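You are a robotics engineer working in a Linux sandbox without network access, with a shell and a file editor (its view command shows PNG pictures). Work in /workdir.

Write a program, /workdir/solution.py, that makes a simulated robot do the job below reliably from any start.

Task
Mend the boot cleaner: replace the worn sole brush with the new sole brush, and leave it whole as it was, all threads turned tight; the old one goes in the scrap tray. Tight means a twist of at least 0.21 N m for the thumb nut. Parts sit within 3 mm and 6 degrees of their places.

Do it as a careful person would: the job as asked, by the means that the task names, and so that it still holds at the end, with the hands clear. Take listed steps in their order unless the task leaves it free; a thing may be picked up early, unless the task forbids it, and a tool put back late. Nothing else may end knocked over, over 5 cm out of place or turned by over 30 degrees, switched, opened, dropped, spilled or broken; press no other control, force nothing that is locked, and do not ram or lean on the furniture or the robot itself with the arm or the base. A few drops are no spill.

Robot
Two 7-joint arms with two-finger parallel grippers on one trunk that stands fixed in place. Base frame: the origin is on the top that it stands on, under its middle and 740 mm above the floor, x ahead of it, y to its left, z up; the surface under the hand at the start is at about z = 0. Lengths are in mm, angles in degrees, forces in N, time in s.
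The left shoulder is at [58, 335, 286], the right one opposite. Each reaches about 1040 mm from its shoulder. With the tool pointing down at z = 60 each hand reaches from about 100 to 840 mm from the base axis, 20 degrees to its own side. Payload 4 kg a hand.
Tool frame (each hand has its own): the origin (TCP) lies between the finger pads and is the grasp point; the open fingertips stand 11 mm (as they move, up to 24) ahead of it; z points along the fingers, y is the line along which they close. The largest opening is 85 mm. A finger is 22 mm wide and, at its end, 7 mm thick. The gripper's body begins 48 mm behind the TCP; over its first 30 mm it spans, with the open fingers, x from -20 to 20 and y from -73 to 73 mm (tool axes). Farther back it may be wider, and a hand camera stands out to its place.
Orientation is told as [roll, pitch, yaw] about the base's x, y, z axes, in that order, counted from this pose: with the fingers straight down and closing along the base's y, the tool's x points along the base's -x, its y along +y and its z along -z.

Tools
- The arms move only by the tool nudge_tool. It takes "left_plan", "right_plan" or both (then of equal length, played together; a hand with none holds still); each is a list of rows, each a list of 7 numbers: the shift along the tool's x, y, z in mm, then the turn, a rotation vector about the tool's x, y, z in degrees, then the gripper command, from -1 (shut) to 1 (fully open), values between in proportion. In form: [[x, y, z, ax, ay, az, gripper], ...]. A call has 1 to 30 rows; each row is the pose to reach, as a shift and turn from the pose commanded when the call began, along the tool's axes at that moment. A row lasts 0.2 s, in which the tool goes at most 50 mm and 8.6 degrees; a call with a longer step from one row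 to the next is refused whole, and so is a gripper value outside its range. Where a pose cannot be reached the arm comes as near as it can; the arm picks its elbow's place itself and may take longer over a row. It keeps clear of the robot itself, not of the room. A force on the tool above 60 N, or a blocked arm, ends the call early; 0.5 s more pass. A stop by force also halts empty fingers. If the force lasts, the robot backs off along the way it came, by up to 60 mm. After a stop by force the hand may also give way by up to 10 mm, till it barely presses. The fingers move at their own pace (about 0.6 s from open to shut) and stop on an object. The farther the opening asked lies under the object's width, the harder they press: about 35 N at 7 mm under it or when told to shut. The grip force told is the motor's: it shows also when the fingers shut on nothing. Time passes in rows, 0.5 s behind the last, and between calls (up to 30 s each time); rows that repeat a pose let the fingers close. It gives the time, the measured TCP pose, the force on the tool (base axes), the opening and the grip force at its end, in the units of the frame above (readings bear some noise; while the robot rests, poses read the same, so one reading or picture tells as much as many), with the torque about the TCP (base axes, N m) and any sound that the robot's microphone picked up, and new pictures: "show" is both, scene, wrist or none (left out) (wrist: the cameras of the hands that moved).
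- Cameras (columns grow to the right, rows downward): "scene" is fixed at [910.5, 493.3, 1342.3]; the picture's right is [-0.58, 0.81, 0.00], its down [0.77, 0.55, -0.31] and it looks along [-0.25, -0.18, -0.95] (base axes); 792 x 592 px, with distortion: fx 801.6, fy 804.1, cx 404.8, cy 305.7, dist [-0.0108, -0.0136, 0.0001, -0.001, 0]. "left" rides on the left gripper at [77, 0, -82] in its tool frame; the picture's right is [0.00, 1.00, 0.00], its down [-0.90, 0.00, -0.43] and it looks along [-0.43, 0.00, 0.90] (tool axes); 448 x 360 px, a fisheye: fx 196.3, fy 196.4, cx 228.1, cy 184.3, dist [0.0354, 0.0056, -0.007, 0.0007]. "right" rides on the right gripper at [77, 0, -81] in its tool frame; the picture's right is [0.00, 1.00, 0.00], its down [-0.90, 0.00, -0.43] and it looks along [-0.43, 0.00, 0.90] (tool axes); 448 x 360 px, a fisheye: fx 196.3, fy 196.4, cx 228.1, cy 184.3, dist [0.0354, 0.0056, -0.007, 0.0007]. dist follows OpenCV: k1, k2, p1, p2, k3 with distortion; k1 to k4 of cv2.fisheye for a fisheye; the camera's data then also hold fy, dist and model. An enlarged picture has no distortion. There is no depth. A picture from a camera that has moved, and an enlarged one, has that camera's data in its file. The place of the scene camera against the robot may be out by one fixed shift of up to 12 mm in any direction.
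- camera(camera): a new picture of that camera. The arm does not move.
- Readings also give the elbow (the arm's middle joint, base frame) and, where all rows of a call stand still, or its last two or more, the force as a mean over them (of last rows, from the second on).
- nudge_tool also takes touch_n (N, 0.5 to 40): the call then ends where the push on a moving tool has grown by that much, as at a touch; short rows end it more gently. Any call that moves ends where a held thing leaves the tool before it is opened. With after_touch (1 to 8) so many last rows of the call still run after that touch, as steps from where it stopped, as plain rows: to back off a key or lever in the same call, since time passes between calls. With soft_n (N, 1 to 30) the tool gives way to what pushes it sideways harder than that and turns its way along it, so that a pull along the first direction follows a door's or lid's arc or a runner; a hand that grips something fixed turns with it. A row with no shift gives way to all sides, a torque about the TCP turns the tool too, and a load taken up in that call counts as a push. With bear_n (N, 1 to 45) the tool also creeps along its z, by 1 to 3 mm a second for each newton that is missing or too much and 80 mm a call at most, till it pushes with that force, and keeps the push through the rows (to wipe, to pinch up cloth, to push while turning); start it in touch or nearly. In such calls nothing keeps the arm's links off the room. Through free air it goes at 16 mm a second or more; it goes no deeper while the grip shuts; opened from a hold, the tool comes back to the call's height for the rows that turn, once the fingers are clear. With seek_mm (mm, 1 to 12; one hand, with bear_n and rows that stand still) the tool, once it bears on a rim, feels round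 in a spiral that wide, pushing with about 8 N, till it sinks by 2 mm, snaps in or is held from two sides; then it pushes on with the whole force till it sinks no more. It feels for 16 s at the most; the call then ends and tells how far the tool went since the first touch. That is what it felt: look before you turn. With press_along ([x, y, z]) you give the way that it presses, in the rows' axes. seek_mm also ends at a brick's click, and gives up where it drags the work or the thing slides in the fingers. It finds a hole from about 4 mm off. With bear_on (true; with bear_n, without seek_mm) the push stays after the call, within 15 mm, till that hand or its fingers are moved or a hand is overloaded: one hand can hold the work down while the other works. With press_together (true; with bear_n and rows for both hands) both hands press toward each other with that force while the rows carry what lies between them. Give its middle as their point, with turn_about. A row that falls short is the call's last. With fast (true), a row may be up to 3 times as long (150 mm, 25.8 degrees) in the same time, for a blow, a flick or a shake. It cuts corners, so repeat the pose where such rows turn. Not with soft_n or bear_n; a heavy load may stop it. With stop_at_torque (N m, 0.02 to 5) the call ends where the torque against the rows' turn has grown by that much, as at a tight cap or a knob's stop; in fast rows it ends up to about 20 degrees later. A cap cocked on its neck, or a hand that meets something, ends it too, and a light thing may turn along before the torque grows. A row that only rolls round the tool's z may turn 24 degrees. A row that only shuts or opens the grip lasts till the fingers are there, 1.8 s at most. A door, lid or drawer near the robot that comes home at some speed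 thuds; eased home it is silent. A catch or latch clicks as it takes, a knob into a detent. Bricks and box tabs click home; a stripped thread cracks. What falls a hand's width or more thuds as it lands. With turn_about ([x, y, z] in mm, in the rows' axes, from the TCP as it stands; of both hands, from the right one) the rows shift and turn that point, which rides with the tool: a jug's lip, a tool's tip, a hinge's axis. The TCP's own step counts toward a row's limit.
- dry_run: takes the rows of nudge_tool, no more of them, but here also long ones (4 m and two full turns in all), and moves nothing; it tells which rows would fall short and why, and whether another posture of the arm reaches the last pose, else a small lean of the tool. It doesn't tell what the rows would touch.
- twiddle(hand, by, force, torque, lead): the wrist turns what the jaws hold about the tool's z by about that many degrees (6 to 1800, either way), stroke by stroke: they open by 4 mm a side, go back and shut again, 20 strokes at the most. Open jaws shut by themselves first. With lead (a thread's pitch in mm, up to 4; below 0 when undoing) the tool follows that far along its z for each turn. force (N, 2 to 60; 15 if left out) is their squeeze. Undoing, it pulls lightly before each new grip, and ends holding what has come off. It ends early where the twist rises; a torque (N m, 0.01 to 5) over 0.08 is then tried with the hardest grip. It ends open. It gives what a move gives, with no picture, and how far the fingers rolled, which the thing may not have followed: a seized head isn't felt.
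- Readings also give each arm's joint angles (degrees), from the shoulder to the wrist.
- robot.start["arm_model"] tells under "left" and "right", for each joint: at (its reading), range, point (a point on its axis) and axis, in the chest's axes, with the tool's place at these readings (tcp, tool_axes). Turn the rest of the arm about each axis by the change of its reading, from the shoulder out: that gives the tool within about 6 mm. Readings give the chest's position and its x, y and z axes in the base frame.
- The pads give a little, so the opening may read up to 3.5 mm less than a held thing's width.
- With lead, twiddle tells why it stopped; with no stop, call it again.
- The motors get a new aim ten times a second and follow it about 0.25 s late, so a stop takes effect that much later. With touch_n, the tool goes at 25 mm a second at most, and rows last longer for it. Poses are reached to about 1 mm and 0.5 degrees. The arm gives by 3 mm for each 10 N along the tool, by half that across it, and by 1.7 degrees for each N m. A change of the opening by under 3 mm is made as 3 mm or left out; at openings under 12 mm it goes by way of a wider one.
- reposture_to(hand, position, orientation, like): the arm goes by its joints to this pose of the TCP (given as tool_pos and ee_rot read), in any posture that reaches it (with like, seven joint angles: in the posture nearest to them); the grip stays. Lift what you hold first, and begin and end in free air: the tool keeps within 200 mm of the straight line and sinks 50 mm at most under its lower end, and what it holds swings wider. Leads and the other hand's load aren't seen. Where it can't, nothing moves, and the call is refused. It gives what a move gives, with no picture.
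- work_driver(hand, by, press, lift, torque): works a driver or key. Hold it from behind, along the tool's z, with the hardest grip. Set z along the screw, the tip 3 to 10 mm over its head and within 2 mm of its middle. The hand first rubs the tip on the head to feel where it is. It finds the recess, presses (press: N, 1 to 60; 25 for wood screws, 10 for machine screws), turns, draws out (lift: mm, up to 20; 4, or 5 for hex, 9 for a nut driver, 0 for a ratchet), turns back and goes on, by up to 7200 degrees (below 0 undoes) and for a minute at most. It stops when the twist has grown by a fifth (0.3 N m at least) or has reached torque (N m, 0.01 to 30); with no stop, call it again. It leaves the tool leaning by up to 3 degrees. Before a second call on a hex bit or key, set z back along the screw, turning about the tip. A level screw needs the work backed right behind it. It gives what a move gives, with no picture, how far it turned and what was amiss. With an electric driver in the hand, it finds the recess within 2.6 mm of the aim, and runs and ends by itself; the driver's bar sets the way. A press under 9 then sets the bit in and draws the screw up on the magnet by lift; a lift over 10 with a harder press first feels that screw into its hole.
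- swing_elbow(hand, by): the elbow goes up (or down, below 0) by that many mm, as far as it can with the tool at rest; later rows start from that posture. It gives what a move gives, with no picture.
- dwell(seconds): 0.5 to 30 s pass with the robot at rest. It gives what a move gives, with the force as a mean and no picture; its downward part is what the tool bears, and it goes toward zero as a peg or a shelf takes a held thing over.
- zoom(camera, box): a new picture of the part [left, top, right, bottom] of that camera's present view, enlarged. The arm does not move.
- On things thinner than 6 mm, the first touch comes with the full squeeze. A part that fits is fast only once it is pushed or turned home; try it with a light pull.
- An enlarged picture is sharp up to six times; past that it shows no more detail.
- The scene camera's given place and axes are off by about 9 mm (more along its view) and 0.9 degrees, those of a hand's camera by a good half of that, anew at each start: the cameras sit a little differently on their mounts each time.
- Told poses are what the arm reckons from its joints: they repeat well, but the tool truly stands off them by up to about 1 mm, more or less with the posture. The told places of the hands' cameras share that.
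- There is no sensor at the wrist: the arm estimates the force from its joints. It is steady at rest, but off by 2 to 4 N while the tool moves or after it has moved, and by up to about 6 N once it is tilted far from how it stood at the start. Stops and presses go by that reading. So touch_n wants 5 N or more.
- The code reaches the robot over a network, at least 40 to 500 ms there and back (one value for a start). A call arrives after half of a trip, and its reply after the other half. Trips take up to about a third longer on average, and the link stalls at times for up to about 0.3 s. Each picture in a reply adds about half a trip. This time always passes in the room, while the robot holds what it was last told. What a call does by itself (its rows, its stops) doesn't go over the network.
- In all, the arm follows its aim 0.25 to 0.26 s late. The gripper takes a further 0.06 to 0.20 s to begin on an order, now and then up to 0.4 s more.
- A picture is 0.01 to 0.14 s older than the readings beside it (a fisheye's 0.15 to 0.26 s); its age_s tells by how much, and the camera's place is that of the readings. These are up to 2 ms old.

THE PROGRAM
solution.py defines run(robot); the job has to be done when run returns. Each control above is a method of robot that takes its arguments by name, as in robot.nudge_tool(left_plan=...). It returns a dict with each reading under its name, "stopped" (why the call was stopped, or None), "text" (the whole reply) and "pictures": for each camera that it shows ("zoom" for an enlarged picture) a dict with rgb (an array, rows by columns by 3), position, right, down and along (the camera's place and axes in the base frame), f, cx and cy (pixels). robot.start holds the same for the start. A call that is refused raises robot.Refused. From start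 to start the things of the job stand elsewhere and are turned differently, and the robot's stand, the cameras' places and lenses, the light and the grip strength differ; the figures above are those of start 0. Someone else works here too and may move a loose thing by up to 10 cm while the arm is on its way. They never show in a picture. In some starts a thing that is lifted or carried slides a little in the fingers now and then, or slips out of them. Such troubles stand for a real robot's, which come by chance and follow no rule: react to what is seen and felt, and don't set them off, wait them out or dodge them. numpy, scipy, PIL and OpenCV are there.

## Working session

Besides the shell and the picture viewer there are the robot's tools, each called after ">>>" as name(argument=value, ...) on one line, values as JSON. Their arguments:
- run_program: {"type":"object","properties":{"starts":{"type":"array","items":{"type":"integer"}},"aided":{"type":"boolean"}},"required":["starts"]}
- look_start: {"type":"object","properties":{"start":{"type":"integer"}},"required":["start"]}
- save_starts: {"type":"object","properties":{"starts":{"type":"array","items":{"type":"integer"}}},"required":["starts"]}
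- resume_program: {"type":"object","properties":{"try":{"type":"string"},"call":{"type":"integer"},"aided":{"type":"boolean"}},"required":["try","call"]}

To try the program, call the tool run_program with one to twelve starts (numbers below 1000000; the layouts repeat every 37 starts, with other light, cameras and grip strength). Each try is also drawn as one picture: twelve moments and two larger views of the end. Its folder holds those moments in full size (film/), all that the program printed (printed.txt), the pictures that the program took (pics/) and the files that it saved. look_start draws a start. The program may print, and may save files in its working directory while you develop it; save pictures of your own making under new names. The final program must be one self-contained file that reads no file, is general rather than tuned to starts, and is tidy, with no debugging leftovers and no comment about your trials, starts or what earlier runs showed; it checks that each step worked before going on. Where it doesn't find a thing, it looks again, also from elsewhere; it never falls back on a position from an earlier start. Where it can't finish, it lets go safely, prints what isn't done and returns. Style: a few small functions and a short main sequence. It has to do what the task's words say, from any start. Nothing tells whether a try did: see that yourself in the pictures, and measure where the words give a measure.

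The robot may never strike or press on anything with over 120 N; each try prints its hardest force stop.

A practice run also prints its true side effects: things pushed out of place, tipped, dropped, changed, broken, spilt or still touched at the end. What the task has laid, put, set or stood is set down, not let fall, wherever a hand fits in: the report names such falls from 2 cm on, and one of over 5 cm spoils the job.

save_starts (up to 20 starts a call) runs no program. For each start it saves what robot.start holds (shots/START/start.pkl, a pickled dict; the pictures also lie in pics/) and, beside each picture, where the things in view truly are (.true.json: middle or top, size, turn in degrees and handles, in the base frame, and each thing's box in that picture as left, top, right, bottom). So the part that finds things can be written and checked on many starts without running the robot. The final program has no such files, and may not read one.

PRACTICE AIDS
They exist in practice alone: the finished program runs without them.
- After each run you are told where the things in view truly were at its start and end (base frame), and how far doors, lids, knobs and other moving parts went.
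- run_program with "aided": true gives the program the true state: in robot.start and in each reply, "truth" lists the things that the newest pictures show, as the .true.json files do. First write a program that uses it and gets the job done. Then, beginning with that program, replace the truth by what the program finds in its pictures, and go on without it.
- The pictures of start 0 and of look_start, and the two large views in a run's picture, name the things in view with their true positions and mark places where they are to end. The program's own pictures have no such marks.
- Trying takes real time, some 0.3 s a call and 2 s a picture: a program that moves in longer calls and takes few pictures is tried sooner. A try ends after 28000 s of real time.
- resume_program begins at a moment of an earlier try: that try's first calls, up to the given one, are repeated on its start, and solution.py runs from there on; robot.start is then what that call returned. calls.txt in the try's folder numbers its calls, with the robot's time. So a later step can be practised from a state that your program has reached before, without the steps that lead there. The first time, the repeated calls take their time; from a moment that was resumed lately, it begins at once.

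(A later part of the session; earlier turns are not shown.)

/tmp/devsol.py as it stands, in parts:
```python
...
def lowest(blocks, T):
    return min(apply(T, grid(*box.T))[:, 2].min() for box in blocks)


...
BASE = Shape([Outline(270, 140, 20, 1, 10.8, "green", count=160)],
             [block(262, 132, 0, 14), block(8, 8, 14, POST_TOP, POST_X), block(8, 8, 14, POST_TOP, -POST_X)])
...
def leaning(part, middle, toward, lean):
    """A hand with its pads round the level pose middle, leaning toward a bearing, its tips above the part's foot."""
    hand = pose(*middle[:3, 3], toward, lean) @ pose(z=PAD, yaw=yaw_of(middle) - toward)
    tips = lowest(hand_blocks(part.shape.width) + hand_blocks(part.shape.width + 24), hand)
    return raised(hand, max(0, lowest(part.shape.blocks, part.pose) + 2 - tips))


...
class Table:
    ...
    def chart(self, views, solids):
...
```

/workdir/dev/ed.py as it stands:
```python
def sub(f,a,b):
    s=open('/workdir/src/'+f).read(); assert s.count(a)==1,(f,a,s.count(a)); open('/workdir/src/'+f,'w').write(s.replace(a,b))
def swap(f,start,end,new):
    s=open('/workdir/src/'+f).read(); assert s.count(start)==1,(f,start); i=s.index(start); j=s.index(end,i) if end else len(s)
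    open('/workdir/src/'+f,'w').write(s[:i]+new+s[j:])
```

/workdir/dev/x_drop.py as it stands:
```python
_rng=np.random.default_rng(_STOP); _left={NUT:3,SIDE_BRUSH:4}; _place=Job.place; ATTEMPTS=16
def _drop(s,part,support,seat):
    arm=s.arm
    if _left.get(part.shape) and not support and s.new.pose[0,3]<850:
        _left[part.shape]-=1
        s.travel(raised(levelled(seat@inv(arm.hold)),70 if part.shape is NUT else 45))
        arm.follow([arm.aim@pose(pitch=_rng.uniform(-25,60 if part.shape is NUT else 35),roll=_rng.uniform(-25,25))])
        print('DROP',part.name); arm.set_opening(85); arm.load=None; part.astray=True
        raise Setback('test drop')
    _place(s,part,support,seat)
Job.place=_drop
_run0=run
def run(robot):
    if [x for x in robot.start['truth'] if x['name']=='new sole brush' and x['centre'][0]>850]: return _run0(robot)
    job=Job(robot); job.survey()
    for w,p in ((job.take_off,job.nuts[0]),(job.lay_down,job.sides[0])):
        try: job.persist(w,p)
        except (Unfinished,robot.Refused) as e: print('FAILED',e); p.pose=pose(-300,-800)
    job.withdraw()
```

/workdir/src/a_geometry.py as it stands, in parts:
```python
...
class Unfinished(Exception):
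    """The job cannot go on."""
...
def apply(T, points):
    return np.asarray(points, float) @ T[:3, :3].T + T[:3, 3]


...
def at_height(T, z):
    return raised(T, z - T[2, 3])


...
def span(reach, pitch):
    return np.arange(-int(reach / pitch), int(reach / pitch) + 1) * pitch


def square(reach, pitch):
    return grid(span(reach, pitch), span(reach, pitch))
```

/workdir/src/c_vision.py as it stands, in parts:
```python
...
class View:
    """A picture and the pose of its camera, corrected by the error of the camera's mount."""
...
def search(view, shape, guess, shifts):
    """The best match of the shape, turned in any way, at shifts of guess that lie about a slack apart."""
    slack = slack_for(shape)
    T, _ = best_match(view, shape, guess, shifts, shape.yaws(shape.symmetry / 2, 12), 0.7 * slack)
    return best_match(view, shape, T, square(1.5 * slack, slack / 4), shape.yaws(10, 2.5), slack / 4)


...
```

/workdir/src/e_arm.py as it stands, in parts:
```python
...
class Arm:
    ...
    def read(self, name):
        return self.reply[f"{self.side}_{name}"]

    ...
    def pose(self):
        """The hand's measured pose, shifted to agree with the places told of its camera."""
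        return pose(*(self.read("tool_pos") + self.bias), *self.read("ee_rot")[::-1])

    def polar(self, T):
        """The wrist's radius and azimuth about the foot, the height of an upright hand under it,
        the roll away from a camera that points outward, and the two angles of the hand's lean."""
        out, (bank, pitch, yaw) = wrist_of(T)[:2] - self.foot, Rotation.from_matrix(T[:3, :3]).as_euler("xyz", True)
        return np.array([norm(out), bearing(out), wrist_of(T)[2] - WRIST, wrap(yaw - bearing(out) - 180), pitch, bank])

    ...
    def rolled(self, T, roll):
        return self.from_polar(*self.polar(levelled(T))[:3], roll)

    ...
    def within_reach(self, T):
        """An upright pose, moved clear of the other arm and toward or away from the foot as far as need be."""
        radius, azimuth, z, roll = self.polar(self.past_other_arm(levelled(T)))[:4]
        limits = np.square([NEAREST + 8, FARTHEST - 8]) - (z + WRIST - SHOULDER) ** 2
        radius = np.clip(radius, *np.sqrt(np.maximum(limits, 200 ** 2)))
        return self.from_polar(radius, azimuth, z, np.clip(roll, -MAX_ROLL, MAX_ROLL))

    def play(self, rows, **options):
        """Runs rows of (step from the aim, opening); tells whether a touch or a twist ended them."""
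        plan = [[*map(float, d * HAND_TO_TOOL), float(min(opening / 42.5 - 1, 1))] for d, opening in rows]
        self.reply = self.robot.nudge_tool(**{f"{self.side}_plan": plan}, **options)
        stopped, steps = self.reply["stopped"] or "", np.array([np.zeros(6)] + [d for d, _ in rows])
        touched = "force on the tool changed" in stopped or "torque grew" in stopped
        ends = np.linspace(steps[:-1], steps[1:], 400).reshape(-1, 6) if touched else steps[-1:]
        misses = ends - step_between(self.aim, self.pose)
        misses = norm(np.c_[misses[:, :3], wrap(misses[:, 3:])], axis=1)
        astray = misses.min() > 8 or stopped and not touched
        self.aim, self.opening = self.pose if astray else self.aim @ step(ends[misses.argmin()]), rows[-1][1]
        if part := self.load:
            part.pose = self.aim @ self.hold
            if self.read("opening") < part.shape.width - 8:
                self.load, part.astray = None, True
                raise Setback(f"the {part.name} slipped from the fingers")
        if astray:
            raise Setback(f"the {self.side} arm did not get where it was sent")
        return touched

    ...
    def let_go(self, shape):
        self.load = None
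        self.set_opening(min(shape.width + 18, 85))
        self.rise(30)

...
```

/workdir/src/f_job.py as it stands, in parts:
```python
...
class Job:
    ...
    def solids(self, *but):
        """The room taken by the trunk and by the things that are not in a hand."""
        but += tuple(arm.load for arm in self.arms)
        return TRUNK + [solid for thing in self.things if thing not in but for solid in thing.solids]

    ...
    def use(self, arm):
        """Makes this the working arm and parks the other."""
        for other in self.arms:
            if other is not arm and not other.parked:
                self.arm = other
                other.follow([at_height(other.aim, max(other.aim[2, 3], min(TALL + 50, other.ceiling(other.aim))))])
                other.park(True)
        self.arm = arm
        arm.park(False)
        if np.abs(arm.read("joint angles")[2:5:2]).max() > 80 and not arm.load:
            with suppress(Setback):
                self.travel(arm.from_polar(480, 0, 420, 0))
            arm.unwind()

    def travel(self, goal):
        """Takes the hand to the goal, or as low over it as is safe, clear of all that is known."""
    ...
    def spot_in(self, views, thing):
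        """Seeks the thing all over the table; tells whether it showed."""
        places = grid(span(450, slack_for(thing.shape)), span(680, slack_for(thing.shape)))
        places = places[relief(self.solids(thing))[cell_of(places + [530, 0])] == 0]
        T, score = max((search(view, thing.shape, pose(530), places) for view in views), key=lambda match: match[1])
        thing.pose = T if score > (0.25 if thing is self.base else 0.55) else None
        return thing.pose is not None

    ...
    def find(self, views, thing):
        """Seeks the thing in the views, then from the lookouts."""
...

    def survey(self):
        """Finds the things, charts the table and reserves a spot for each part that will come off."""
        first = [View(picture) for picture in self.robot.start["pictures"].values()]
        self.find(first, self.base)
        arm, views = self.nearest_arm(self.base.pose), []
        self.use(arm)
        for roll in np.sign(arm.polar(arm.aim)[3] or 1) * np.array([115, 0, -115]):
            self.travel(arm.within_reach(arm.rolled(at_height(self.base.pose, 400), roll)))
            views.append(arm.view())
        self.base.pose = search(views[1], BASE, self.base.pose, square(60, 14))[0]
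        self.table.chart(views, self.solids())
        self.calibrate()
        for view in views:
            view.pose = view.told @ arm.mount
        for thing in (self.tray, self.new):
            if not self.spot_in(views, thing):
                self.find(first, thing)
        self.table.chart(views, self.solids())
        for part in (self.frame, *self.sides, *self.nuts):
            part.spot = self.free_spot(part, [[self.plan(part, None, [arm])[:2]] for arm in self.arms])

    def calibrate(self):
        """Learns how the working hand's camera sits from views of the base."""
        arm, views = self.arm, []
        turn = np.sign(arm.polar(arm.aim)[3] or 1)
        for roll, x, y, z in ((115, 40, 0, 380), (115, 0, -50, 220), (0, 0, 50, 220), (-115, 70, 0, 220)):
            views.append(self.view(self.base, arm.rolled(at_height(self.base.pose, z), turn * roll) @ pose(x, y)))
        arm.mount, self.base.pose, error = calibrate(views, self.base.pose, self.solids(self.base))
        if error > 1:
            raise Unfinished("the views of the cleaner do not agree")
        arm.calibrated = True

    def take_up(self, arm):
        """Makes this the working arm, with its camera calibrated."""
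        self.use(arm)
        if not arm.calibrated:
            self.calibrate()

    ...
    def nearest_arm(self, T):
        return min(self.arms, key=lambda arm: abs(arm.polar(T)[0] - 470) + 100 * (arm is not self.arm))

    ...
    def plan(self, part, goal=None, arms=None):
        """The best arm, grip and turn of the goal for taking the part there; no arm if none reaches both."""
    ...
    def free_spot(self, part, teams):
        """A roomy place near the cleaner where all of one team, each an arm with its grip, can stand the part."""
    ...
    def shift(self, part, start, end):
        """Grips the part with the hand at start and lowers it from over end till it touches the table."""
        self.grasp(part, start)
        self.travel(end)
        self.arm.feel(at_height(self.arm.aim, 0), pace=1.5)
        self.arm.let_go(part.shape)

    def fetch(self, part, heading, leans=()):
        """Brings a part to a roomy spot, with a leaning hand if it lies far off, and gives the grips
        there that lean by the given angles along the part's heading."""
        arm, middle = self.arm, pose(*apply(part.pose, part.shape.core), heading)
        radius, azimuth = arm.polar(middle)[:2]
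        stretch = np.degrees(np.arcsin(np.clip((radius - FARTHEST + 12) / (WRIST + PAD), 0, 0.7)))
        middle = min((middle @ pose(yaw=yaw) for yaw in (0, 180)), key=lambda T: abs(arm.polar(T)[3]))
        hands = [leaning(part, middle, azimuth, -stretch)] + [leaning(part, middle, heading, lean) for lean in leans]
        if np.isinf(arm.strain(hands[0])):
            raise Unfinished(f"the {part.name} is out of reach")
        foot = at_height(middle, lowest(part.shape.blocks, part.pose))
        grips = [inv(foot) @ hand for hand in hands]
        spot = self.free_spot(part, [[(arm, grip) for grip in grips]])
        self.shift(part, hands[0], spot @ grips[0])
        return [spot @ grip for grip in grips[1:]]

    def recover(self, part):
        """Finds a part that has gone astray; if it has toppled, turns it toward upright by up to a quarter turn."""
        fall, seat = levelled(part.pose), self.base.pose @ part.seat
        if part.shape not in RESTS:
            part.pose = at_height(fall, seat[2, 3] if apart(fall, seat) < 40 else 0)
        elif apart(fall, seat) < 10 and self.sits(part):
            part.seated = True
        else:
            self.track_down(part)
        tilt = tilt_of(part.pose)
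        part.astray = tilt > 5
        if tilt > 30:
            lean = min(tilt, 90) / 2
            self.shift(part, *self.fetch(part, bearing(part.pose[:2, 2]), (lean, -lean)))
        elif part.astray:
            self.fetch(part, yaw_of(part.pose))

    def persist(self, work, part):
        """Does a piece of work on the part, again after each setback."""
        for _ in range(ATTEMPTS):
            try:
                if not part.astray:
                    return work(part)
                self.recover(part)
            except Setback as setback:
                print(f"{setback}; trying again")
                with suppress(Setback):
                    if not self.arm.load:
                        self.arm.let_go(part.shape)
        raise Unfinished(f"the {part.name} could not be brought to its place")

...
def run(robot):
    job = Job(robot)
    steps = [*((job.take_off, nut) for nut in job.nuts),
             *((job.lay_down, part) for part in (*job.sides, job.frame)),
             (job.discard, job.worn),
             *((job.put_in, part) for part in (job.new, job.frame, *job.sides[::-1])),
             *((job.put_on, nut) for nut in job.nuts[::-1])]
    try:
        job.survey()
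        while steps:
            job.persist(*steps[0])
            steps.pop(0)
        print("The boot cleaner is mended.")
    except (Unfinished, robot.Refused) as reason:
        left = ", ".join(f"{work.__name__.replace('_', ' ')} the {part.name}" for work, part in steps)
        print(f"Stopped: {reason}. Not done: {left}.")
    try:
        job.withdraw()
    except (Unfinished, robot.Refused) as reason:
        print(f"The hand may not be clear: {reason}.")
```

```bash
cd /workdir; cat dev/sec.sh dev/why.sh dev/lg.sh; cat dev/hook.py | head -70; python3 dev/events.py runs/024_start14 | tail -20; ls runs/024_start14 runs/024_start14/film; tail -5 runs/024_start14/calls.txt | cut -c1-200
```

```text
#!/bin/bash
# sec.sh run 'pattern' nth lines [width] : the log from the nth match on
n=$(grep -n "$2" /workdir/runs/$1/log.txt | sed -n "$3p" | cut -d: -f1)
tail -n +$n /workdir/runs/$1/log.txt | grep -v '^  #[0-9]* zoom' | head -$4 | sed -e "s/'touch_n': //; s/  */ /g; s/\[ /[/g; s/q3,7 /q/" | cut -c1-${5:-220}
#!/bin/bash
# why.sh run pattern before after [width]
grep -m1 -B$3 -A$4 "$2" /workdir/runs/$1/log.txt | grep -v "zoom" | sed -e "s/'touch_n': //; s/  */ /g; s/\[ /[/g; s/q3,7 /q/; s/'bear_n': 10, //" | cut -c1-${5:-250}
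#!/bin/bash
# lg.sh run from to : log lines between calls
awk -v a=$2 -v b=$3 '/^  #/{n=substr($1,2)+0} n>=a&&n<=b' /workdir/runs/$1/log.txt | grep -v '^  #[0-9]* zoom' | sed -e "s/'touch_n': //; s/The call was stopped//; s/  */ /g; s/\[ /[/g" | cut -c1-${4:-170}

# ======== development hooks ========
import pickle as _pk, os as _os, sys as _sys, time as _time, traceback as _tb, glob as _glob
np.set_printoptions(precision=1, suppress=True, linewidth=220)
_LOG=[]; _LIVE=[True]
def _log(*a,show=False):
    s=' '.join(map(str,a)); _LOG.append(s)
    if show and _LIVE[0]: _print(s)
_print=print
def print(*a): _log('>>',*a,show=True)
def _brief(T): return np.r_[T[:3,3],yaw_of(T),Rotation.from_matrix(T[:3,:3]).as_euler('xyz',degrees=True)[[1,0]]]
def _pack(r):
    r=dict(r); r['pictures']={k:{**p,'rgb':cv2.imencode('.png',p['rgb'])[1]} for k,p in (r.get('pictures') or {}).items()}; return r
def _unpack(r):
    r=dict(r); r['pictures']={k:{**p,'rgb':cv2.imdecode(p['rgb'],1)} for k,p in r['pictures'].items()}; return r
def _short(x):
    import re
    x=re.sub(r'stopped in row (\d+) \(\w+ hand\): ',r'STOP\1 ',x); x=re.sub('the force on the tool changed by as much as was asked.*','touch',x)
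    return x.replace('; the commanded pose is now the measured one','').replace(' tool went since the first touch','')[:400]
class _End(BaseException): pass
class _Robot:
    def __init__(s,robot,tape):
        s.robot,s.tape,s.rec=robot,tape,[]; s.Refused=robot.Refused if robot else RuntimeError
        s.start=_unpack(tape[0][2]) if tape else robot.start; s.rec.append(('start',{},_pack(s.start))); s.last=s.start; s.truth=[]
        _LIVE[0]=not tape
    def __getattr__(s,name):
        def f(**kw):
            n=len(s.rec)
            if n<len(s.tape):
                if s.tape[n][0]!=name: _log('TAPE MISMATCH',n,name,s.tape[n][0],show=True); raise _End()
                r=_unpack(s.tape[n][2]); s.rec.append(s.tape[n])
            else:
                if s.robot is None or n>_STOP: raise _End()
                _LIVE[0]=True
                r=getattr(s.robot,name)(**kw); s.rec.append((name,kw,_pack(r)))
            s.last=r if 'time' in r else s.last; s.truth=r.get('truth') or s.truth
            side=kw.get('hand') or ('left' if 'left_plan' in kw else 'right' if 'right_plan' in kw else None)
            if side:
                g=lambda k:np.array(r[f'{side}_{k}']); q=g('joint angles')
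                extra=[_short(x) for x in r['text'].split('\n') if not x.startswith(('left_','right_','chest','time')) and 'joints allow' not in x]
                opt={k:v for k,v in kw.items() if 'plan' not in k and k!='hand'}
                _log(f"  #{n} {side[0]} {name if name!='nudge_tool' else len(kw[side+'_plan'])} {opt or ''} t{r['time']} p{g('tool_pos')} r{g('ee_rot')} F{g('ft_force')} Tz{g('torque')[2]} o{g('opening')}/{g('grip_force')} q3,7 {q[2]:.0f},{q[6]:.0f}",extra or '')
            else: _log(f'  #{n} {name} {kw}')
            return r
        return f
_FITS=[]
def _wrap(cls,name,fmt):
    old=getattr(cls,name)
    def f(self,*a,**k):
        _log(f'{name}',fmt(self,*a,**k) if fmt else ''); return old(self,*a,**k)
    f.__name__=name; setattr(cls,name,f)
for _n in ('pick','place','move','take_off','put_on','recover','track_down','fetch','shift','sits','locate','hand_over','find'):
    if hasattr(Job,_n): _wrap(Job,_n,lambda s,*a,**k:' '.join(x.name for x in a if isinstance(x,Thing)))
_NAMES={id(v):k for k,v in list(globals().items()) if isinstance(v,Shape)}
_refine=refine
def refine(views,shape,T,freedom,solids,*a,**k):
    R,share=_refine(views,shape,T,freedom,solids,*a,**k); n=len(_R[0].rec)-1
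    _FITS.append((n,views,shape,T,R,solids,share))
    _log(f'    fit#{n} {_NAMES[id(shape)]} {_brief(R)} share {share:.2f}'); return R,share
_calibrate=calibrate
def calibrate(*a):
    m,T,e=_calibrate(*a); _log('    calib',np.round(step_between(np.eye(4),m),2).tolist(),_brief(T),f'{e:.2f}'); return m,T,e
_mh=Job.measure_hold
def _measure_hold(s,*a):
    h=s.arm.hold; r=_mh(s,*a); _log('    hold change',step_between(np.eye(4),s.arm.hold@inv(h)),'now',_brief(s.arm.hold)); return r
Job.measure_hold=_measure_hold
_lo=Job.lower
def _lower(s,hand,*a):
    r=_lo(s,hand,*a); _log('    lowered',s.arm.load.name,'off',step_between(hand,s.arm.pose)); return r
Job.lower=_lower
024_start14 181 shifted new sole brush [ 913. -217.   20.    0.] [ 920. -216.   23.    8.] t 516.4 
024_start14 182 LOST new sole brush [ 920. -216.   23.    8.] [791. -87.  26.  18.] t 520.7 
024_start14 183 MOVED new sole brush [791. -87.  26.  18.] [791. -88.  20.   0.] t 521.8 
runs/024_start14:
calls.txt
film
film.png
log.txt
pics
printed.txt
solution.py
tape.pkl

runs/024_start14/film:
00_0s.png
01_33s.png
02_51s.png
03_89s.png
04_115s.png
05_157s.png
06_188s.png
07_234s.png
08_301s.png
09_377s.png
10_449s.png
11_549s.png
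190 537.9 s nudge_tool
191 541.4 s nudge_tool
192 542.6 s nudge_tool
193 544.5 s nudge_tool
194 548.8 s nudge_tool
```

```bash
cd /workdir; cat dev/plans.py; ls shots | tr '\n' ' '
```

```text
exec(open('/workdir/dev/replay.py').read())
import json
print=_print
class R: pass
for i in range(27):
    t=json.load(open(glob.glob(f'/workdir/shots/{i}/pics/*scene*.true.json')[0])); t=t if isinstance(t,list) else t.get('things') or list(t.values())[0]
    d={x['name']:x for x in t}; f=lambda x:pose(*(x.get('centre') or x.get('top'))[:2],0,x['yaw'])
    r=R(); r.start=pickle.load(open(f'/workdir/shots/{i}/start.pkl','rb')); j=Job(r); j.table.tall[:]=False
    j.base.pose=f(d['boot cleaner base']); j.new.pose=f(d['new sole brush']); j.tray.pose=f(d.get('scrap') or d['scrap tray'])
    a=lambda p:(p[0].side[0] if p[0] else '-')
    print(i,''.join(a(j.plan(p)) for p in (*j.nuts,*j.sides,j.frame,j.worn,j.new)),'worn',a(j.plan(j.worn,j.tray.pose@pose(z=4))),'new',a(j.plan(j.new,j.base.pose@pose(z=14))),end=' ')
    j.worn.pose=j.tray.pose@pose(z=4); print('tray',a(j.plan(j.worn)),end=' | ' if i%3<2 else '\n')
0 1 10 11 12 13 14 15 16 17 18 19 2 20 21 22 23 24 25 26 3 4 5 6 7 8 9 
```

```bash
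cd /workdir; dev/sec.sh 024_start14 '^fetch' 1 30 230; echo; dev/sec.sh 023_start14 '^fetch' 1 12 230; tail -3 runs/023_start14/printed.txt; grep -l "^fetch" runs/*/log.txt; ls -d runs/*start14
```

```text
fetch new sole brush
shift new sole brush
 #179 r 18 t512.5 p[908.3 -221.6 86. ] r[25.5 4.5 -92.2] F[-1.9 1. 2.8] Tz0.04 o74.5/0.0 q-2,79 
 #180 r 2 {6.0} t515.1 p[908.5 -220.7 36.5] r[25.5 4.5 -92.2] F[0.1 0.8 4.4] Tz0.17 o74.5/0.0 q-2,79 
 #181 r 1 t516.4 p[910.1 -220.7 43.5] r[25.8 4.6 -92.2] F[0. 0.8 7.6] Tz0.12 o49.9/34.7 q-2,79 
 #182 r 18 t520.7 p[780. -89.5 51.6] r[25. 4.6 -104.1] F[0.7 1.1 4.5] Tz0.18 o41.5/19.4 q10,47 
>> the new sole brush slipped from the fingers; trying again
 #183 r 1 t521.8 p[780. -89.8 51.5] r[25.2 4.7 -104.2] F[1.4 1.9 3.9] Tz0.0 o68.7/0.0 q10,47 
 #184 r 1 {15} t523.7 p[780. -89.3 81.4] r[25.2 4.7 -104.2] F[0.5 1. 1.1] Tz0.14 o68.7/0.1 q11,49 
recover new sole brush
move new sole brush base
locate new sole brush
 #185 r 15 t527.4 p[738.8 -105.5 99.9] r[0.1 0. -161.8] F[0.8 0.8 3.9] Tz0.1 o68.7/0.1 q14,2 
 fit#186 NEW_BRUSH [792.1 -89.7 0. 73.1 0. 0. ] share 1.00
fetch new sole brush
shift new sole brush
 #187 r 14 t531.9 p[790.9 -90. 76. ] r[7.2 5.2 -106.6] F[-0.7 2.5 1.5] Tz0.26 o74.8/0.1 q8,56 
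 #188 r 2 {6.0} t534.7 p[791.2 -89.9 27.2] r[7.2 5.2 -106.6] F[-0.5 1.7 2.8] Tz0.12 o74.8/0.0 q8,57 
 #189 r 1 t535.8 p[791.2 -89.9 27.4] r[7.2 5.2 -106.6] F[0.2 1.9 2.7] Tz0.18 o51.3/34.5 q8,57 
 #190 r 7 t537.9 p[784.4 -90.2 42.2] r[7.2 5.2 -104.8] F[-0.1 2.1 1.2] Tz0.05 o51.3/35.4 q8,59 
 #191 r 21 {6.0} t541.4 p[784.3 -90.3 27.1] r[7.2 5.2 -104.7] F[-0.6 3.1 4. ] Tz0.13 o51.3/35.1 q8,59 ['STOP14 touch']
 #192 r 1 t542.6 p[784.3 -90.4 27.1] r[7.2 5.2 -104.7] F[-1.2 2.7 4.2] Tz0.1 o67.9/0.1 q8,59 
 #193 r 1 {15} t544.5 p[784.4 -90.5 57.6] r[7.2 5.2 -104.8] F[-0.9 3. -0.3] Tz0.09 o67.9/0.1 q7,59 
hand_over new sole brush
>> Stopped: the new sole brush is out of reach. Not done: put in the new sole brush, put in the keeper frame, put in the side brush, put in the side brush, put on the thumb nut, put on the thumb nut.
 #194 r 2 {15} t548.8 p[784.2 -91. 145. ] r[7.2 5.2 -104.8] F[1.4 0.1 1.8] Tz0.14 o67.9/0.1 q7,58 
calls 194 time 548.8 cpu 18

fetch new sole brush
shift new sole brush
 #179 r 18 t512.4 p[907.8 -220.5 89.4] r[30.5 5.1 -91.4] F[-2.1 1.1 3.2] Tz-0.03 o74.5/0.1 q-9,76 
 #180 r 2 {6.0} t515.0 p[907.7 -220. 39.1] r[30.5 5. -91.4] F[-0.8 1.9 4.2] Tz-0.09 o74.5/0.1 q-9,75 
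 #181 r 1 t516.9 p[910.6 -220.1 50.6] r[31.2 5.1 -91.4] F[1.9 2.9 9.8] Tz0.0 o43.5/20.5 q-9,75 
>> the right arm did not get where it was sent; trying again
 #182 r 1 t518.6 p[910.4 -220.2 50.6] r[31.2 5.1 -91.3] F[1.6 3.1 1.2] Tz-0.1 o67.9/0.0 q-9,75 
 #183 r 1 {15} t520.5 p[908.4 -220.7 70.2] r[30.7 4.9 -91.4] F[0.5 1.3 0.2] Tz-0.02 o67.9/0.0 q-9,75 
>> Stopped: the right arm did not get where it was sent. Not done: put in the new sole brush, put in the keeper frame, put in the side brush, put in the side brush, put on the thumb nut, put on the thumb nut.
 #184 r 4 {15} t529.1 p[908.9 -220.7 249.3] r[30.7 4.8 -91.4] F[-0.5 1.2 3.1] Tz0.06 o67.9/0.1 q-10,79 
calls 184 time 529.1 cpu 18
>> the right arm did not get where it was sent; trying again
>> Stopped: the right arm did not get where it was sent. Not done: put in the new sole brush, put in the keeper frame, put in the side brush, put in the side brush, put on the thumb nut, put on the thumb nut.
calls 184 time 529.1 cpu 18
runs/023_start14/log.txt
runs/023_start16/log.txt
runs/023_start9/log.txt
runs/024_start14/log.txt
runs/024_start9/log.txt
runs/009_start14
runs/023_start14
runs/024_start14
```

```bash
cd /workdir; cp -r src /tmp/src_v5; python3 - <<'E'
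exec(open('dev/ed.py').read())
sub('f_job.py','''        if np.abs(arm.read("joint angles")[2:5:2]).max() > 80 and not arm.load:''','''        if any(np.abs(arm.read("joint angles")[2:5:2]) > [60, 90]) and not arm.load:''')
swap('f_job.py','    def fetch(self','    def recover(','''    def fetch(self, part, heading, leans=(0,)):
        """Brings a part to a roomy spot, with a leaning hand if need be, and gives the grips
        there that lean by the given angles along the part's heading."""
        heights, least = self.table.heights(self.solids(part), 0), np.inf
        for arm, yaw, lean in product(self.arms, (0, 180), span(36, 2)):
            middle = pose(*apply(part.pose, part.shape.core), heading + yaw)
            hand = leaning(part, middle, arm.polar(middle)[1], lean)
            cost = self.cost(arm, part, hand, pose(), heights) + 8 * abs(lean) + 60 * (arm is not self.arm)
            if cost < least:
                best, least = (arm, middle, hand), cost
        if np.isinf(least):
            raise Unfinished(f"the {part.name} is out of reach")
        arm, middle, hand = best
        self.take_up(arm)
        foot = at_height(middle, lowest(part.shape.blocks, part.pose))
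        grips = [inv(foot) @ T for T in (hand, *(leaning(part, middle, heading, lean) for lean in leans))]
        spot = self.free_spot(part, [[(arm, grip) for grip in grips]])
        self.shift(part, hand, spot @ grips[0])
        return [spot @ grip for grip in grips[1:]]

''')
sub('e_arm.py','part.shape.width - 8:','part.shape.width - 10:')
sub('e_arm.py','''        if astray:
            raise''','''        if astray and steps.any():
            raise''')
swap('f_job.py','    def survey(self','    def calibrate(self','''    def survey(self, base):
        """Finds the things, charts the table round the base and reserves a spot for each part that will come off."""
        first = [View(picture) for picture in self.robot.start["pictures"].values()]
        self.find(first, base)
        arm, views = self.nearest_arm(base.pose), []
        self.use(arm)
        for roll in np.sign(arm.polar(arm.aim)[3] or 1) * np.array([115, 0, -115]):
            self.travel(arm.within_reach(arm.rolled(at_height(base.pose, 400), roll)))
            views.append(arm.view())
        base.pose = search(views[1], BASE, base.pose, square(60, 14))[0]
        self.table.chart(views, self.solids())
        self.calibrate()
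        for view in views:
            view.pose = view.told @ arm.mount
        for thing in (self.tray, self.new):
            if not self.spot_in(views, thing):
                self.find(first, thing)
        self.table.chart(views, self.solids())
        for part in (self.frame, *self.sides, *self.nuts):
            part.spot = self.free_spot(part, [[self.plan(part, None, [arm])[:2]] for arm in self.arms])

''')
sub('f_job.py','''    steps = [*((job.take_off''','''    steps = [(job.survey, job.base),
             *((job.take_off''')
sub('f_job.py','''        job.survey()
''','')
sub('f_job.py','''                    if not self.arm.load:
                        self.arm.let_go(part.shape)''','''                    if part.shape.width and not self.arm.load:
                        self.arm.let_go(part.shape)''')
E
sed -i 's/job.survey()/job.survey(job.base)/' dev/x_drop.py; python3 dev/plans.py; python3 dev/build.py stop=2001 extra=dev/x_drop.py; sed -n 70,120p dev/hook.py
```

```text
0 llllllr worn l new - tray l | 1 rlrlllr worn l new r tray l | 2 llllrrr worn l new r tray l
3 rlllrrr worn l new r tray l | 4 rrrlrrr worn l new r tray l | 5 rlllrrr worn l new r tray l
6 llrlllr worn l new r tray l | 7 llrlllr worn l new r tray l | 8 llrlllr worn - new l tray r
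9 rrrlrrr worn l new r tray l | 10 rlrlrrl worn r new l tray r | 11 llrlllr worn l new r tray l
12 llrlllr worn l new r tray l | 13 llrlrrr worn l new r tray l | 14 rlrrll- worn r new - tray r
15 lrrlllr worn l new r tray l | 16 rlllrrr worn l new r tray l | 17 rrrrlll worn r new l tray r
18 llrlrrr worn l new r tray l | 19 rlrlrrr worn l new r tray l | 20 rlllllr worn l new r tray l
21 rlrlllr worn l new r tray l | 22 llrlllr worn l new r tray l | 23 llllrrr worn l new r tray l
24 llllrrr worn l new r tray l | 25 rlllrrr worn l new r tray l | 26 rlllrrr worn l new r tray l
Job.lower=_lower
_rp=resting_pose
def resting_pose(views,shape,place,solids):
    T,o=_rp(views,shape,place,solids); _STRAYS.append((views,shape,place,solids,T,o))
    _log('    rest',apply(T,shape.corners.mean(0)),'tilt',round(tilt_of(T)),'yaw',round(yaw_of(T)),'xz',T[2,0].round(1),f'overlap {o:.2f}','| true',[(x['centre'],x.get('tilt'),x['yaw']) for x in _R[0].truth if x['name']==('thumb nut' if shape is NUT else 'side brush') and norm(np.array(x['centre'][:2])-place[:2])<70],show=True); return T,o
_STRAYS=[]
_R=[None]; _J=[None]; _init=Job.__init__
def _ji(s,r): _init(s,r); _J[0]=s
Job.__init__=_ji
_run=run
def run(robot,tape=None):
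    if tape is None:
        tape=[]
        if robot.start['time']>0:
            for f in _TAPES:
                t=_pk.load(open(f,'rb'))
                k=[i for i,x in enumerate(t) if abs(x[2].get('time',0)-robot.start['time'])<.3 and np.allclose(x[2]['left_tool_pos']+x[2]['right_tool_pos'],robot.start['left_tool_pos']+robot.start['right_tool_pos'],atol=1.5)]
                if k: tape=t[:(_AT if _AT else k[0])+1]; break
            else: _print('no tape'); return
    r=_R[0]=_Robot(robot,tape); t0=_time.process_time()
    try: _run(r)
    except _End: pass
    except Exception: _log(_tb.format_exc(),show=True)
    finally:
        _log(f'calls {len(r.rec)-1} time {r.last["time"]} cpu {_time.process_time()-t0:.0f}',show=True)
        if robot is not None:
            _pk.dump(r.rec,open('tape.pkl','wb')); open('log.txt','w').write('\n'.join(_LOG)+'\n')
```

>>> run_program(starts=[14,16,9], aided=true)

```text
start 14: the program ran to its end; ended at 1140 s after 372 calls; force stops 0; side effects: none; picture: runs/025_start14/film.png
truly, at the start (base frame, mm): boot cleaner base middle [542.0, -106.0, 62.0], turned -19.0 degrees; keeper frame middle [542.0, -106.0, 42.0], turned -19.0 degrees; new sole brush middle [913.0, -217.0, 20.0], turned 88.0 degrees; side brush middle [459.0, -78.0, 71.0], turned -19.0 degrees; side brush middle [626.0, -135.0, 71.0], turned 161.0 degrees; thumb nut middle [448.0, -74.0, 117.0], turned -19.0 degrees; thumb nut middle [637.0, -138.0, 117.0], turned -19.0 degrees; worn sole brush middle [542.0, -106.0, 34.0], turned -19.0 degrees; scrap top [399.0, -296.0, 4.0], turned -1.0 degrees; leaflet middle [429.0, 191.0, 133.0], turned -7.0 degrees; scrap tray middle [399.0, -296.0, 15.0], turned -1.0 degrees
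truly, at the end (base frame, mm): boot cleaner base middle [542.0, -107.0, 62.0], turned -19.0 degrees; keeper frame middle [543.0, -107.0, 42.0], turned -19.0 degrees; new sole brush middle [542.0, -107.0, 34.0], turned -19.0 degrees; side brush middle [459.0, -78.0, 71.0], turned -17.0 degrees; side brush middle [626.0, -134.0, 71.0], turned 161.0 degrees; thumb nut middle [448.0, -74.0, 117.0], turned -28.0 degrees; thumb nut middle [637.0, -139.0, 117.0], turned -41.0 degrees; worn sole brush middle [398.0, -297.0, 24.0], turned -1.0 degrees; scrap top [399.0, -296.0, 4.0], turned -1.0 degrees; scrap tray middle [399.0, -296.0, 15.0], turned -1.0 degrees; leaflet middle [429.0, 191.0, 133.0], turned -7.0 degrees
>> The boot cleaner is mended.
calls 372 time 1139.4 cpu 20

start 16: the program ran to its end; ended at 1343 s after 485 calls; force stops 2, the hardest at 74 N; side effects: bs nut0 on the floor; picture: runs/025_start16/film.png
truly, at the start (base frame, mm): boot cleaner base middle [546.0, 73.0, 62.0], turned -163.0 degrees; keeper frame middle [546.0, 73.0, 42.0], turned -163.0 degrees; new sole brush middle [279.0, 309.0, 20.0], turned 131.0 degrees; side brush middle [630.0, 99.0, 71.0], turned -163.0 degrees; side brush middle [461.0, 48.0, 71.0], turned 17.0 degrees; thumb nut middle [641.0, 102.0, 117.0], turned -163.0 degrees; thumb nut middle [450.0, 44.0, 117.0], turned -163.0 degrees; worn sole brush middle [546.0, 73.0, 34.0], turned -163.0 degrees; scrap top [600.0, 283.0, 4.0], turned -3.0 degrees; scrap tray middle [600.0, 283.0, 15.0], turned -3.0 degrees; leaflet middle [581.0, -262.0, 133.0], turned 179.0 degrees
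truly, at the end (base frame, mm): boot cleaner base middle [546.0, 73.0, 62.0], turned -163.0 degrees; keeper frame middle [546.0, 73.0, 42.0], turned -163.0 degrees; new sole brush middle [262.0, 296.0, 20.0], turned 134.0 degrees; side brush middle [368.0, 124.0, 25.0], turned 139.0 degrees; side brush middle [461.0, 48.0, 71.0], turned 17.0 degrees; thumb nut middle [1626.0, 424.0, -725.0], turned -10.0 degrees; thumb nut middle [450.0, 44.0, 117.0], turned -163.0 degrees; worn sole brush middle [546.0, 73.0, 34.0], turned -163.0 degrees; scrap top [600.0, 283.0, 4.0], turned -3.0 degrees; scrap tray middle [600.0, 283.0, 15.0], turned -3.0 degrees
e it was sent; trying again
>> the left arm did not get where it was sent; trying again
>> the left arm did not get where it was sent; trying again
    rest [225. 145.   8.] tilt 0 yaw 0 xz 0.0 overlap 0.00 | true []
    rest [ 280. -320.    8.] tilt 0 yaw 0 xz 0.0 overlap 0.00 | true [([296.0, -298.0, 253.0], 135, 115.0)]
    rest [759.7  72.1  14.7] tilt 90 yaw 18 xz -1.0 overlap 0.16 | true [([721.0, 77.0, 120.0], 135, 164.0)]
    rest [ 135. -235.    8.] tilt 0 yaw 0 xz 0.0 overlap 0.00 | true [([157.0, -217.0, 185.0], 135, 104.0)]
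    rest [160. 315.   8.] tilt 0 yaw 0 xz 0.0 overlap 0.00 | true []
>> the right arm did not get where it was sent; trying again
    rest [ 130. -235.    8.] tilt 0 yaw 0 xz 0.0 overlap 0.00 | true [([155.0, -214.0, 186.0], 134, 104.0)]
    rest [160. 315.   8.] tilt 0 yaw 0 xz 0.0 overlap 0.00 | true []
>> the right arm did not get where it was sent; trying again
    rest [ 130. -235.    8.] tilt 0 yaw 0 xz 0.0 overlap 0.00 | true [([155.0, -214.0, 186.0], 135, 104.0)]
    rest [165. 310.   8.] tilt 0 yaw 0 xz 0.0 overlap 0.00 | true []
>> the right arm did not get where it was sent; trying again
>> the right arm did not get where it was sent; trying again
    rest [ 125. -230.    8.] tilt 0 yaw 0 xz 0.0 overlap 0.00 | true [([149.0, -210.0, 186.0], 134, 104.0)]
    rest [160. 315.   8.] tilt 0 yaw 0 xz 0.0 overlap 0.00 | true []
>> the right arm did not get where it was sent; trying again
>> the right arm did not get where it was sent; trying again
    rest [ 120. -235.    8.] tilt 0 yaw 0 xz 0.0 overlap 0.00 | true [([148.0, -209.0, 185.0], 134, 104.0)]
>> the left arm did not get where it was sent; trying again
    rest [329.2 368.7  14.7] tilt 90 yaw 45 xz -1.0 overlap 0.15 | true [([312.0, 372.0, 120.0], 135, -169.0)]
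    rest [602.4 157.9  48.7] tilt 90 yaw 164 xz -1.0 overlap 0.21 | true [([635.0, 164.0, 154.0], 135, 170.0)]
    rest [ 104.9 -239.2   14.7] tilt 90 yaw -158 xz -1.0 overlap 0.21 | true [([165.0, -213.0, 121.0], 135, 107.0)]
    rest [160. 315.   8.] tilt 0 yaw 0 xz 0.0 overlap 0.00 | true []
>> the right arm did not get where it was sent; trying again
>> the right arm did not get where it was sent; trying again
>> FAILED the thumb nut could not be brought to its place
>> DROP side brush
>> test drop; trying again
    rest [368.4 124.5  25. ] tilt 90 yaw 137 xz 0.0 overlap 0.82 | true [([368.0, 124.0, 25.0], 90, 139.0)]
>> FAILED there is no room to put the side brush down
calls 485 time 1342.7 cpu 39

start 9: the program ran to its end; ended at 1492 s after 568 calls; force stops 1, the hardest at 60 N; side effects: none; picture: runs/025_start9/film.png
truly, at the start (base frame, mm): boot cleaner base middle [210.0, 40.0, 62.0], turned 22.0 degrees; keeper frame middle [210.0, 40.0, 42.0], turned 22.0 degrees; new sole brush middle [326.0, 284.0, 20.0], turned -134.0 degrees; side brush middle [128.0, 7.0, 71.0], turned 22.0 degrees; side brush middle [292.0, 73.0, 71.0], turned -158.0 degrees; thumb nut middle [118.0, 2.0, 117.0], turned 22.0 degrees; thumb nut middle [303.0, 77.0, 117.0], turned 22.0 degrees; worn sole brush middle [210.0, 40.0, 34.0], turned 22.0 degrees; scrap top [375.0, -280.0, 4.0], turned 90.0 degrees; scrap tray middle [375.0, -280.0, 15.0], turned 90.0 degrees
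truly, at the end (base frame, mm): boot cleaner base middle [210.0, 40.0, 62.0], turned 22.0 degrees; keeper frame middle [210.0, 40.0, 42.0], turned 22.0 degrees; new sole brush middle [326.0, 284.0, 20.0], turned -134.0 degrees; side brush middle [128.0, 7.0, 71.0], turned 22.0 degrees; side brush middle [178.0, 303.0, 25.0], turned 171.0 degrees; thumb nut middle [117.0, 2.0, 117.0], turned 22.0 degrees; thumb nut middle [436.0, -50.0, 8.0], turned -100.0 degrees; worn sole brush middle [210.0, 40.0, 34.0], turned 22.0 degrees; scrap top [375.0, -280.0, 4.0], turned 90.0 degrees
t where it was sent; trying again
    rest [163.9 358.9   8.3] tilt 179 yaw -173 xz -0.0 overlap 0.92 | true [([164.0, 358.0, 8.0], 180, -30.0)]
    rest [438.6 -43.4  15.9] tilt 92 yaw -179 xz -1.0 overlap 0.94 | true [([440.0, -45.0, 15.0], 90, -45.0)]
>> FAILED the thumb nut could not be brought to its place
>> DROP side brush
>> test drop; trying again
    rest [228.  138.3  34.6] tilt 79 yaw -148 xz 0.1 overlap 0.77 | true [([229.0, 137.0, 36.0], 73, -146.0)]
    rest [222.9 182.6  37.5] tilt 0 yaw 105 xz 0.0 overlap 0.85 | true [([223.0, 182.0, 38.0], 0, 105.0)]
>> DROP side brush
>> test drop; trying again
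    rest [171.9 126.4  30.9] tilt 81 yaw 152 xz -0.2 overlap 0.91 | true [([173.0, 125.0, 32.0], 78, 152.0)]
    rest [227.2 186.2  37.5] tilt 0 yaw 103 xz 0.0 overlap 0.85 | true [([227.0, 185.0, 38.0], 0, 104.0)]
>> DROP side brush
>> test drop; trying again
    rest [176.7 303.8  25. ] tilt 90 yaw 172 xz -0.0 overlap 0.85 | true [([178.0, 303.0, 25.0], 90, 171.0)]
>> the right arm did not get where it was sent; trying again
    rest [177.  303.4  25. ] tilt 90 yaw 171 xz -0.0 overlap 0.85 | true [([178.0, 303.0, 25.0], 90, 171.0)]
>> the right arm did not get where it was sent; trying again
    rest [176.5 303.4  25. ] tilt 90 yaw 172 xz -0.0 overlap 0.85 | true [([178.0, 303.0, 25.0], 90, 171.0)]
>> the right arm did not get where it was sent; trying again
    rest [177.4 302.8  25. ] tilt 90 yaw 170 xz -0.0 overlap 0.85 | true [([178.0, 303.0, 25.0], 90, 171.0)]
>> the right arm did not get where it was sent; trying again
    rest [176.9 303.   25. ] tilt 90 yaw 172 xz -0.0 overlap 0.85 | true [([178.0, 303.0, 25.0], 90, 171.0)]
>> the right arm did not get where it was sent; trying again
    rest [177.2 303.5  25. ] tilt 90 yaw 171 xz -0.0 overlap 0.85 | true [([178.0, 303.0, 25.0], 90, 171.0)]
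>> the right arm did not get where it was sent; trying again
    rest [177.3 303.5  25. ] tilt 90 yaw 171 xz -0.0 overlap 0.85 | true [([178.0, 303.0, 25.0], 90, 171.0)]
>> the right arm did not get where it was sent; trying again
    rest [176.8 303.2  25. ] tilt 90 yaw 171 xz -0.0 overlap 0.85 | true [([178.0, 303.0, 25.0], 90, 171.0)]
>> the right arm did not get where it was sent; trying again
    rest [177.4 303.4  25. ] tilt 90 yaw 171 xz -0.0 overlap 0.85 | true [([178.0, 303.0, 25.0], 90, 171.0)]
>> the right arm did not get where it was sent; trying again
>> FAILED the side brush could not be brought to its place
calls 568 time 1492.1 cpu 48
```

```bash
cd /workdir; python3 dev/events.py runs/025_start16 | head -20; grep -n '^>>\|rest' runs/025_start16/log.txt | cut -c1-150 | head -24; dev/why.sh 025_start16 'did not get' 6 8 300
```

```text
025_start16 64 slide thumb nut [ -0.   0. -20.   0.] [ -0.  -0. -20.  18.] z 78 
025_start16 65 LOST thumb nut [500. -84.  78.  18.] [545. -60.   8. 180.] t 229.2 
025_start16 98 slide thumb nut [  6.   0. -20. 177.] [  6.   0. -20. 135.] z 320 
025_start16 102 slide thumb nut [  6.   0. -20. 135.] [  6.   0. -19. 175.] z 640 
025_start16 124 slide thumb nut [  6.  -0. -19. 175.] [  6.   0. -20. 135.] z 459 
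025_start16 163 slide thumb nut [  6.   0. -19. 135.] [  6.  -0. -20. 175.] z 642 
025_start16 175 slide thumb nut [  6.  -0. -20. 175.] [  6.   0. -19. 134.] z 461 
025_start16 179 slide thumb nut [  6.  -0. -20. 135.] [  6.  -1. -20. 174.] z 643 
025_start16 201 slide thumb nut [  6.   0. -19. 174.] [  6.  -0. -20. 135.] z 461 
025_start16 219 slide thumb nut [  6.  -0. -19. 134.] [  6.  -0. -19. 174.] z 643 
025_start16 231 slide thumb nut [  6.   0. -19. 174.] [  6.   0. -20. 135.] z 461 
025_start16 235 slide thumb nut [  6.  -1. -20. 135.] [  6.  -0. -20. 174.] z 643 
025_start16 259 slide thumb nut [  6.   0. -20. 174.] [  6.  -0. -20. 135.] z 462 
025_start16 277 slide thumb nut [  6.   0. -19. 135.] [  6.  -0. -19. 174.] z 643 
025_start16 289 slide thumb nut [  7.  -0. -19. 174.] [  7.  -0. -20. 134.] z 461 
025_start16 293 slide thumb nut [  6.  -0. -20. 135.] [  6.  -0. -19. 174.] z 643 
025_start16 317 slide thumb nut [  6.   1. -20. 174.] [  6.  -0. -20. 134.] z 461 
025_start16 334 slide thumb nut [  6.  -0. -19. 134.] [  6.   0. -20. 174.] z 643 
025_start16 346 slide thumb nut [  6.   0. -20. 174.] [  6.  -0. -19. 134.] z 462 
025_start16 350 slide thumb nut [  6.  -0. -19. 135.] [  6.  -0. -20. 174.] z 643 
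79:>> DROP thumb nut
81:>> test drop; trying again
97:    rest [545.3 -60.3   8.3] tilt 179 yaw -80 xz -0.0 overlap 0.89 | true [([545.0, -60.0, 8.0], 180, -9.0)]
115:>> the left arm did not get where it was sent; trying again
119:>> the left arm did not get where it was sent; trying again
123:>> the left arm did not get where it was sent; trying again
127:>> the left arm did not get where it was sent; trying again
131:>> the left arm did not get where it was sent; trying again
135:>> the left arm did not get where it was sent; trying again
166:    rest [225. 145.   8.] tilt 0 yaw 0 xz 0.0 overlap 0.00 | true []
181:    rest [ 280. -320.    8.] tilt 0 yaw 0 xz 0.0 overlap 0.00 | true [([296.0, -298.0, 253.0], 135, 115.0)]
192:    rest [759.7  72.1  14.7] tilt 90 yaw 18 xz -1.0 overlap 0.16 | true [([721.0, 77.0, 120.0], 135, 164.0)]
206:    rest [ 135. -235.    8.] tilt 0 yaw 0 xz 0.0 overlap 0.00 | true [([157.0, -217.0, 185.0], 135, 104.0)]
221:    rest [160. 315.   8.] tilt 0 yaw 0 xz 0.0 overlap 0.00 | true []
238:>> the right arm did not get where it was sent; trying again
267:    rest [ 130. -235.    8.] tilt 0 yaw 0 xz 0.0 overlap 0.00 | true [([155.0, -214.0, 186.0], 134, 104.0)]
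282:    rest [160. 315.   8.] tilt 0 yaw 0 xz 0.0 overlap 0.00 | true []
299:>> the right arm did not get where it was sent; trying again
330:    rest [ 130. -235.    8.] tilt 0 yaw 0 xz 0.0 overlap 0.00 | true [([155.0, -214.0, 186.0], 135, 104.0)]
345:    rest [165. 310.   8.] tilt 0 yaw 0 xz 0.0 overlap 0.00 | true []
362:>> the right arm did not get where it was sent; trying again
368:>> the right arm did not get where it was sent; trying again
395:    rest [ 125. -230.    8.] tilt 0 yaw 0 xz 0.0 overlap 0.00 | true [([149.0, -210.0, 186.0], 134, 104.0)]
410:    rest [160. 315.   8.] tilt 0 yaw 0 xz 0.0 overlap 0.00 | true []
 #88 l 1 {15} t292.5 p[440. -85.2 56.1] r[-0.2 0. 15.3] F[-0.3 2. -0.7] Tz-0.05 o48.3/0.0 q-13,108 
shift thumb nut
 #89 l 13 t296.1 p[449.6 -82.1 47.4] r[0. 44.9 15.2] F[0.6 0.5 0.1] Tz-0.02 o54.3/0.0 q-29,128 
 #90 l 1 {6.0} t297.7 p[448.7 -82.2 25.9] r[0.1 45. 15.2] F[-0.2 1.5 1.1] Tz0.12 o54.3/0.0 q-29,129 
 #91 l 1 t299.1 p[449.2 -82.2 26.6] r[0. 44.9 15.1] F[-0.4 1.2 1.5] Tz0.09 o29.1/41.1 q-29,129 
 #92 l 21 t302.1 p[448.2 -82.3 253.8] r[0. 44.9 15.2] F[1.4 0.3 -1.3] Tz-0.18 o29.1/40.7 q-46,113 ['left hand out of reach, approached as far as the arm can: row 8 (row 8: joint 6 at its end (1 is at the shoulder); short by 7.0 mm and 0.0 degrees)']
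>> the left arm did not get where it was sent; trying again
recover thumb nut
track_down thumb nut
 #93 l 21 t304.4 p[449.3 -79.6 284.4] r[-2.4 43.9 15.2] F[1.2 0.2 -2.2] Tz-0.23 o29.1/41.1 q-33,115 ['left hand out of reach, approached as far as the arm can: row 2 (row 2: joint 6 at its end (1 is at the shoulder); short by 9.0 mm and 2.0 degrees)']
>> the left arm did not get where it was sent; trying again
recover thumb nut
track_down thumb nut
 #94 l 21 t305.8 p[448. -79.3 294.1] r[-2.9 44.3 15.2] F[1.1 0.9 -1.6] Tz-0.06 o29.1/40.0 q-48,111 ['left hand out of reach, approached as far as the arm can: row 1 (row 1: joint 6 at its end (1 is at the shoulder); short by 11.0 mm and 0.0 degrees)']
>> the left arm did not get where it was sent; trying again
```

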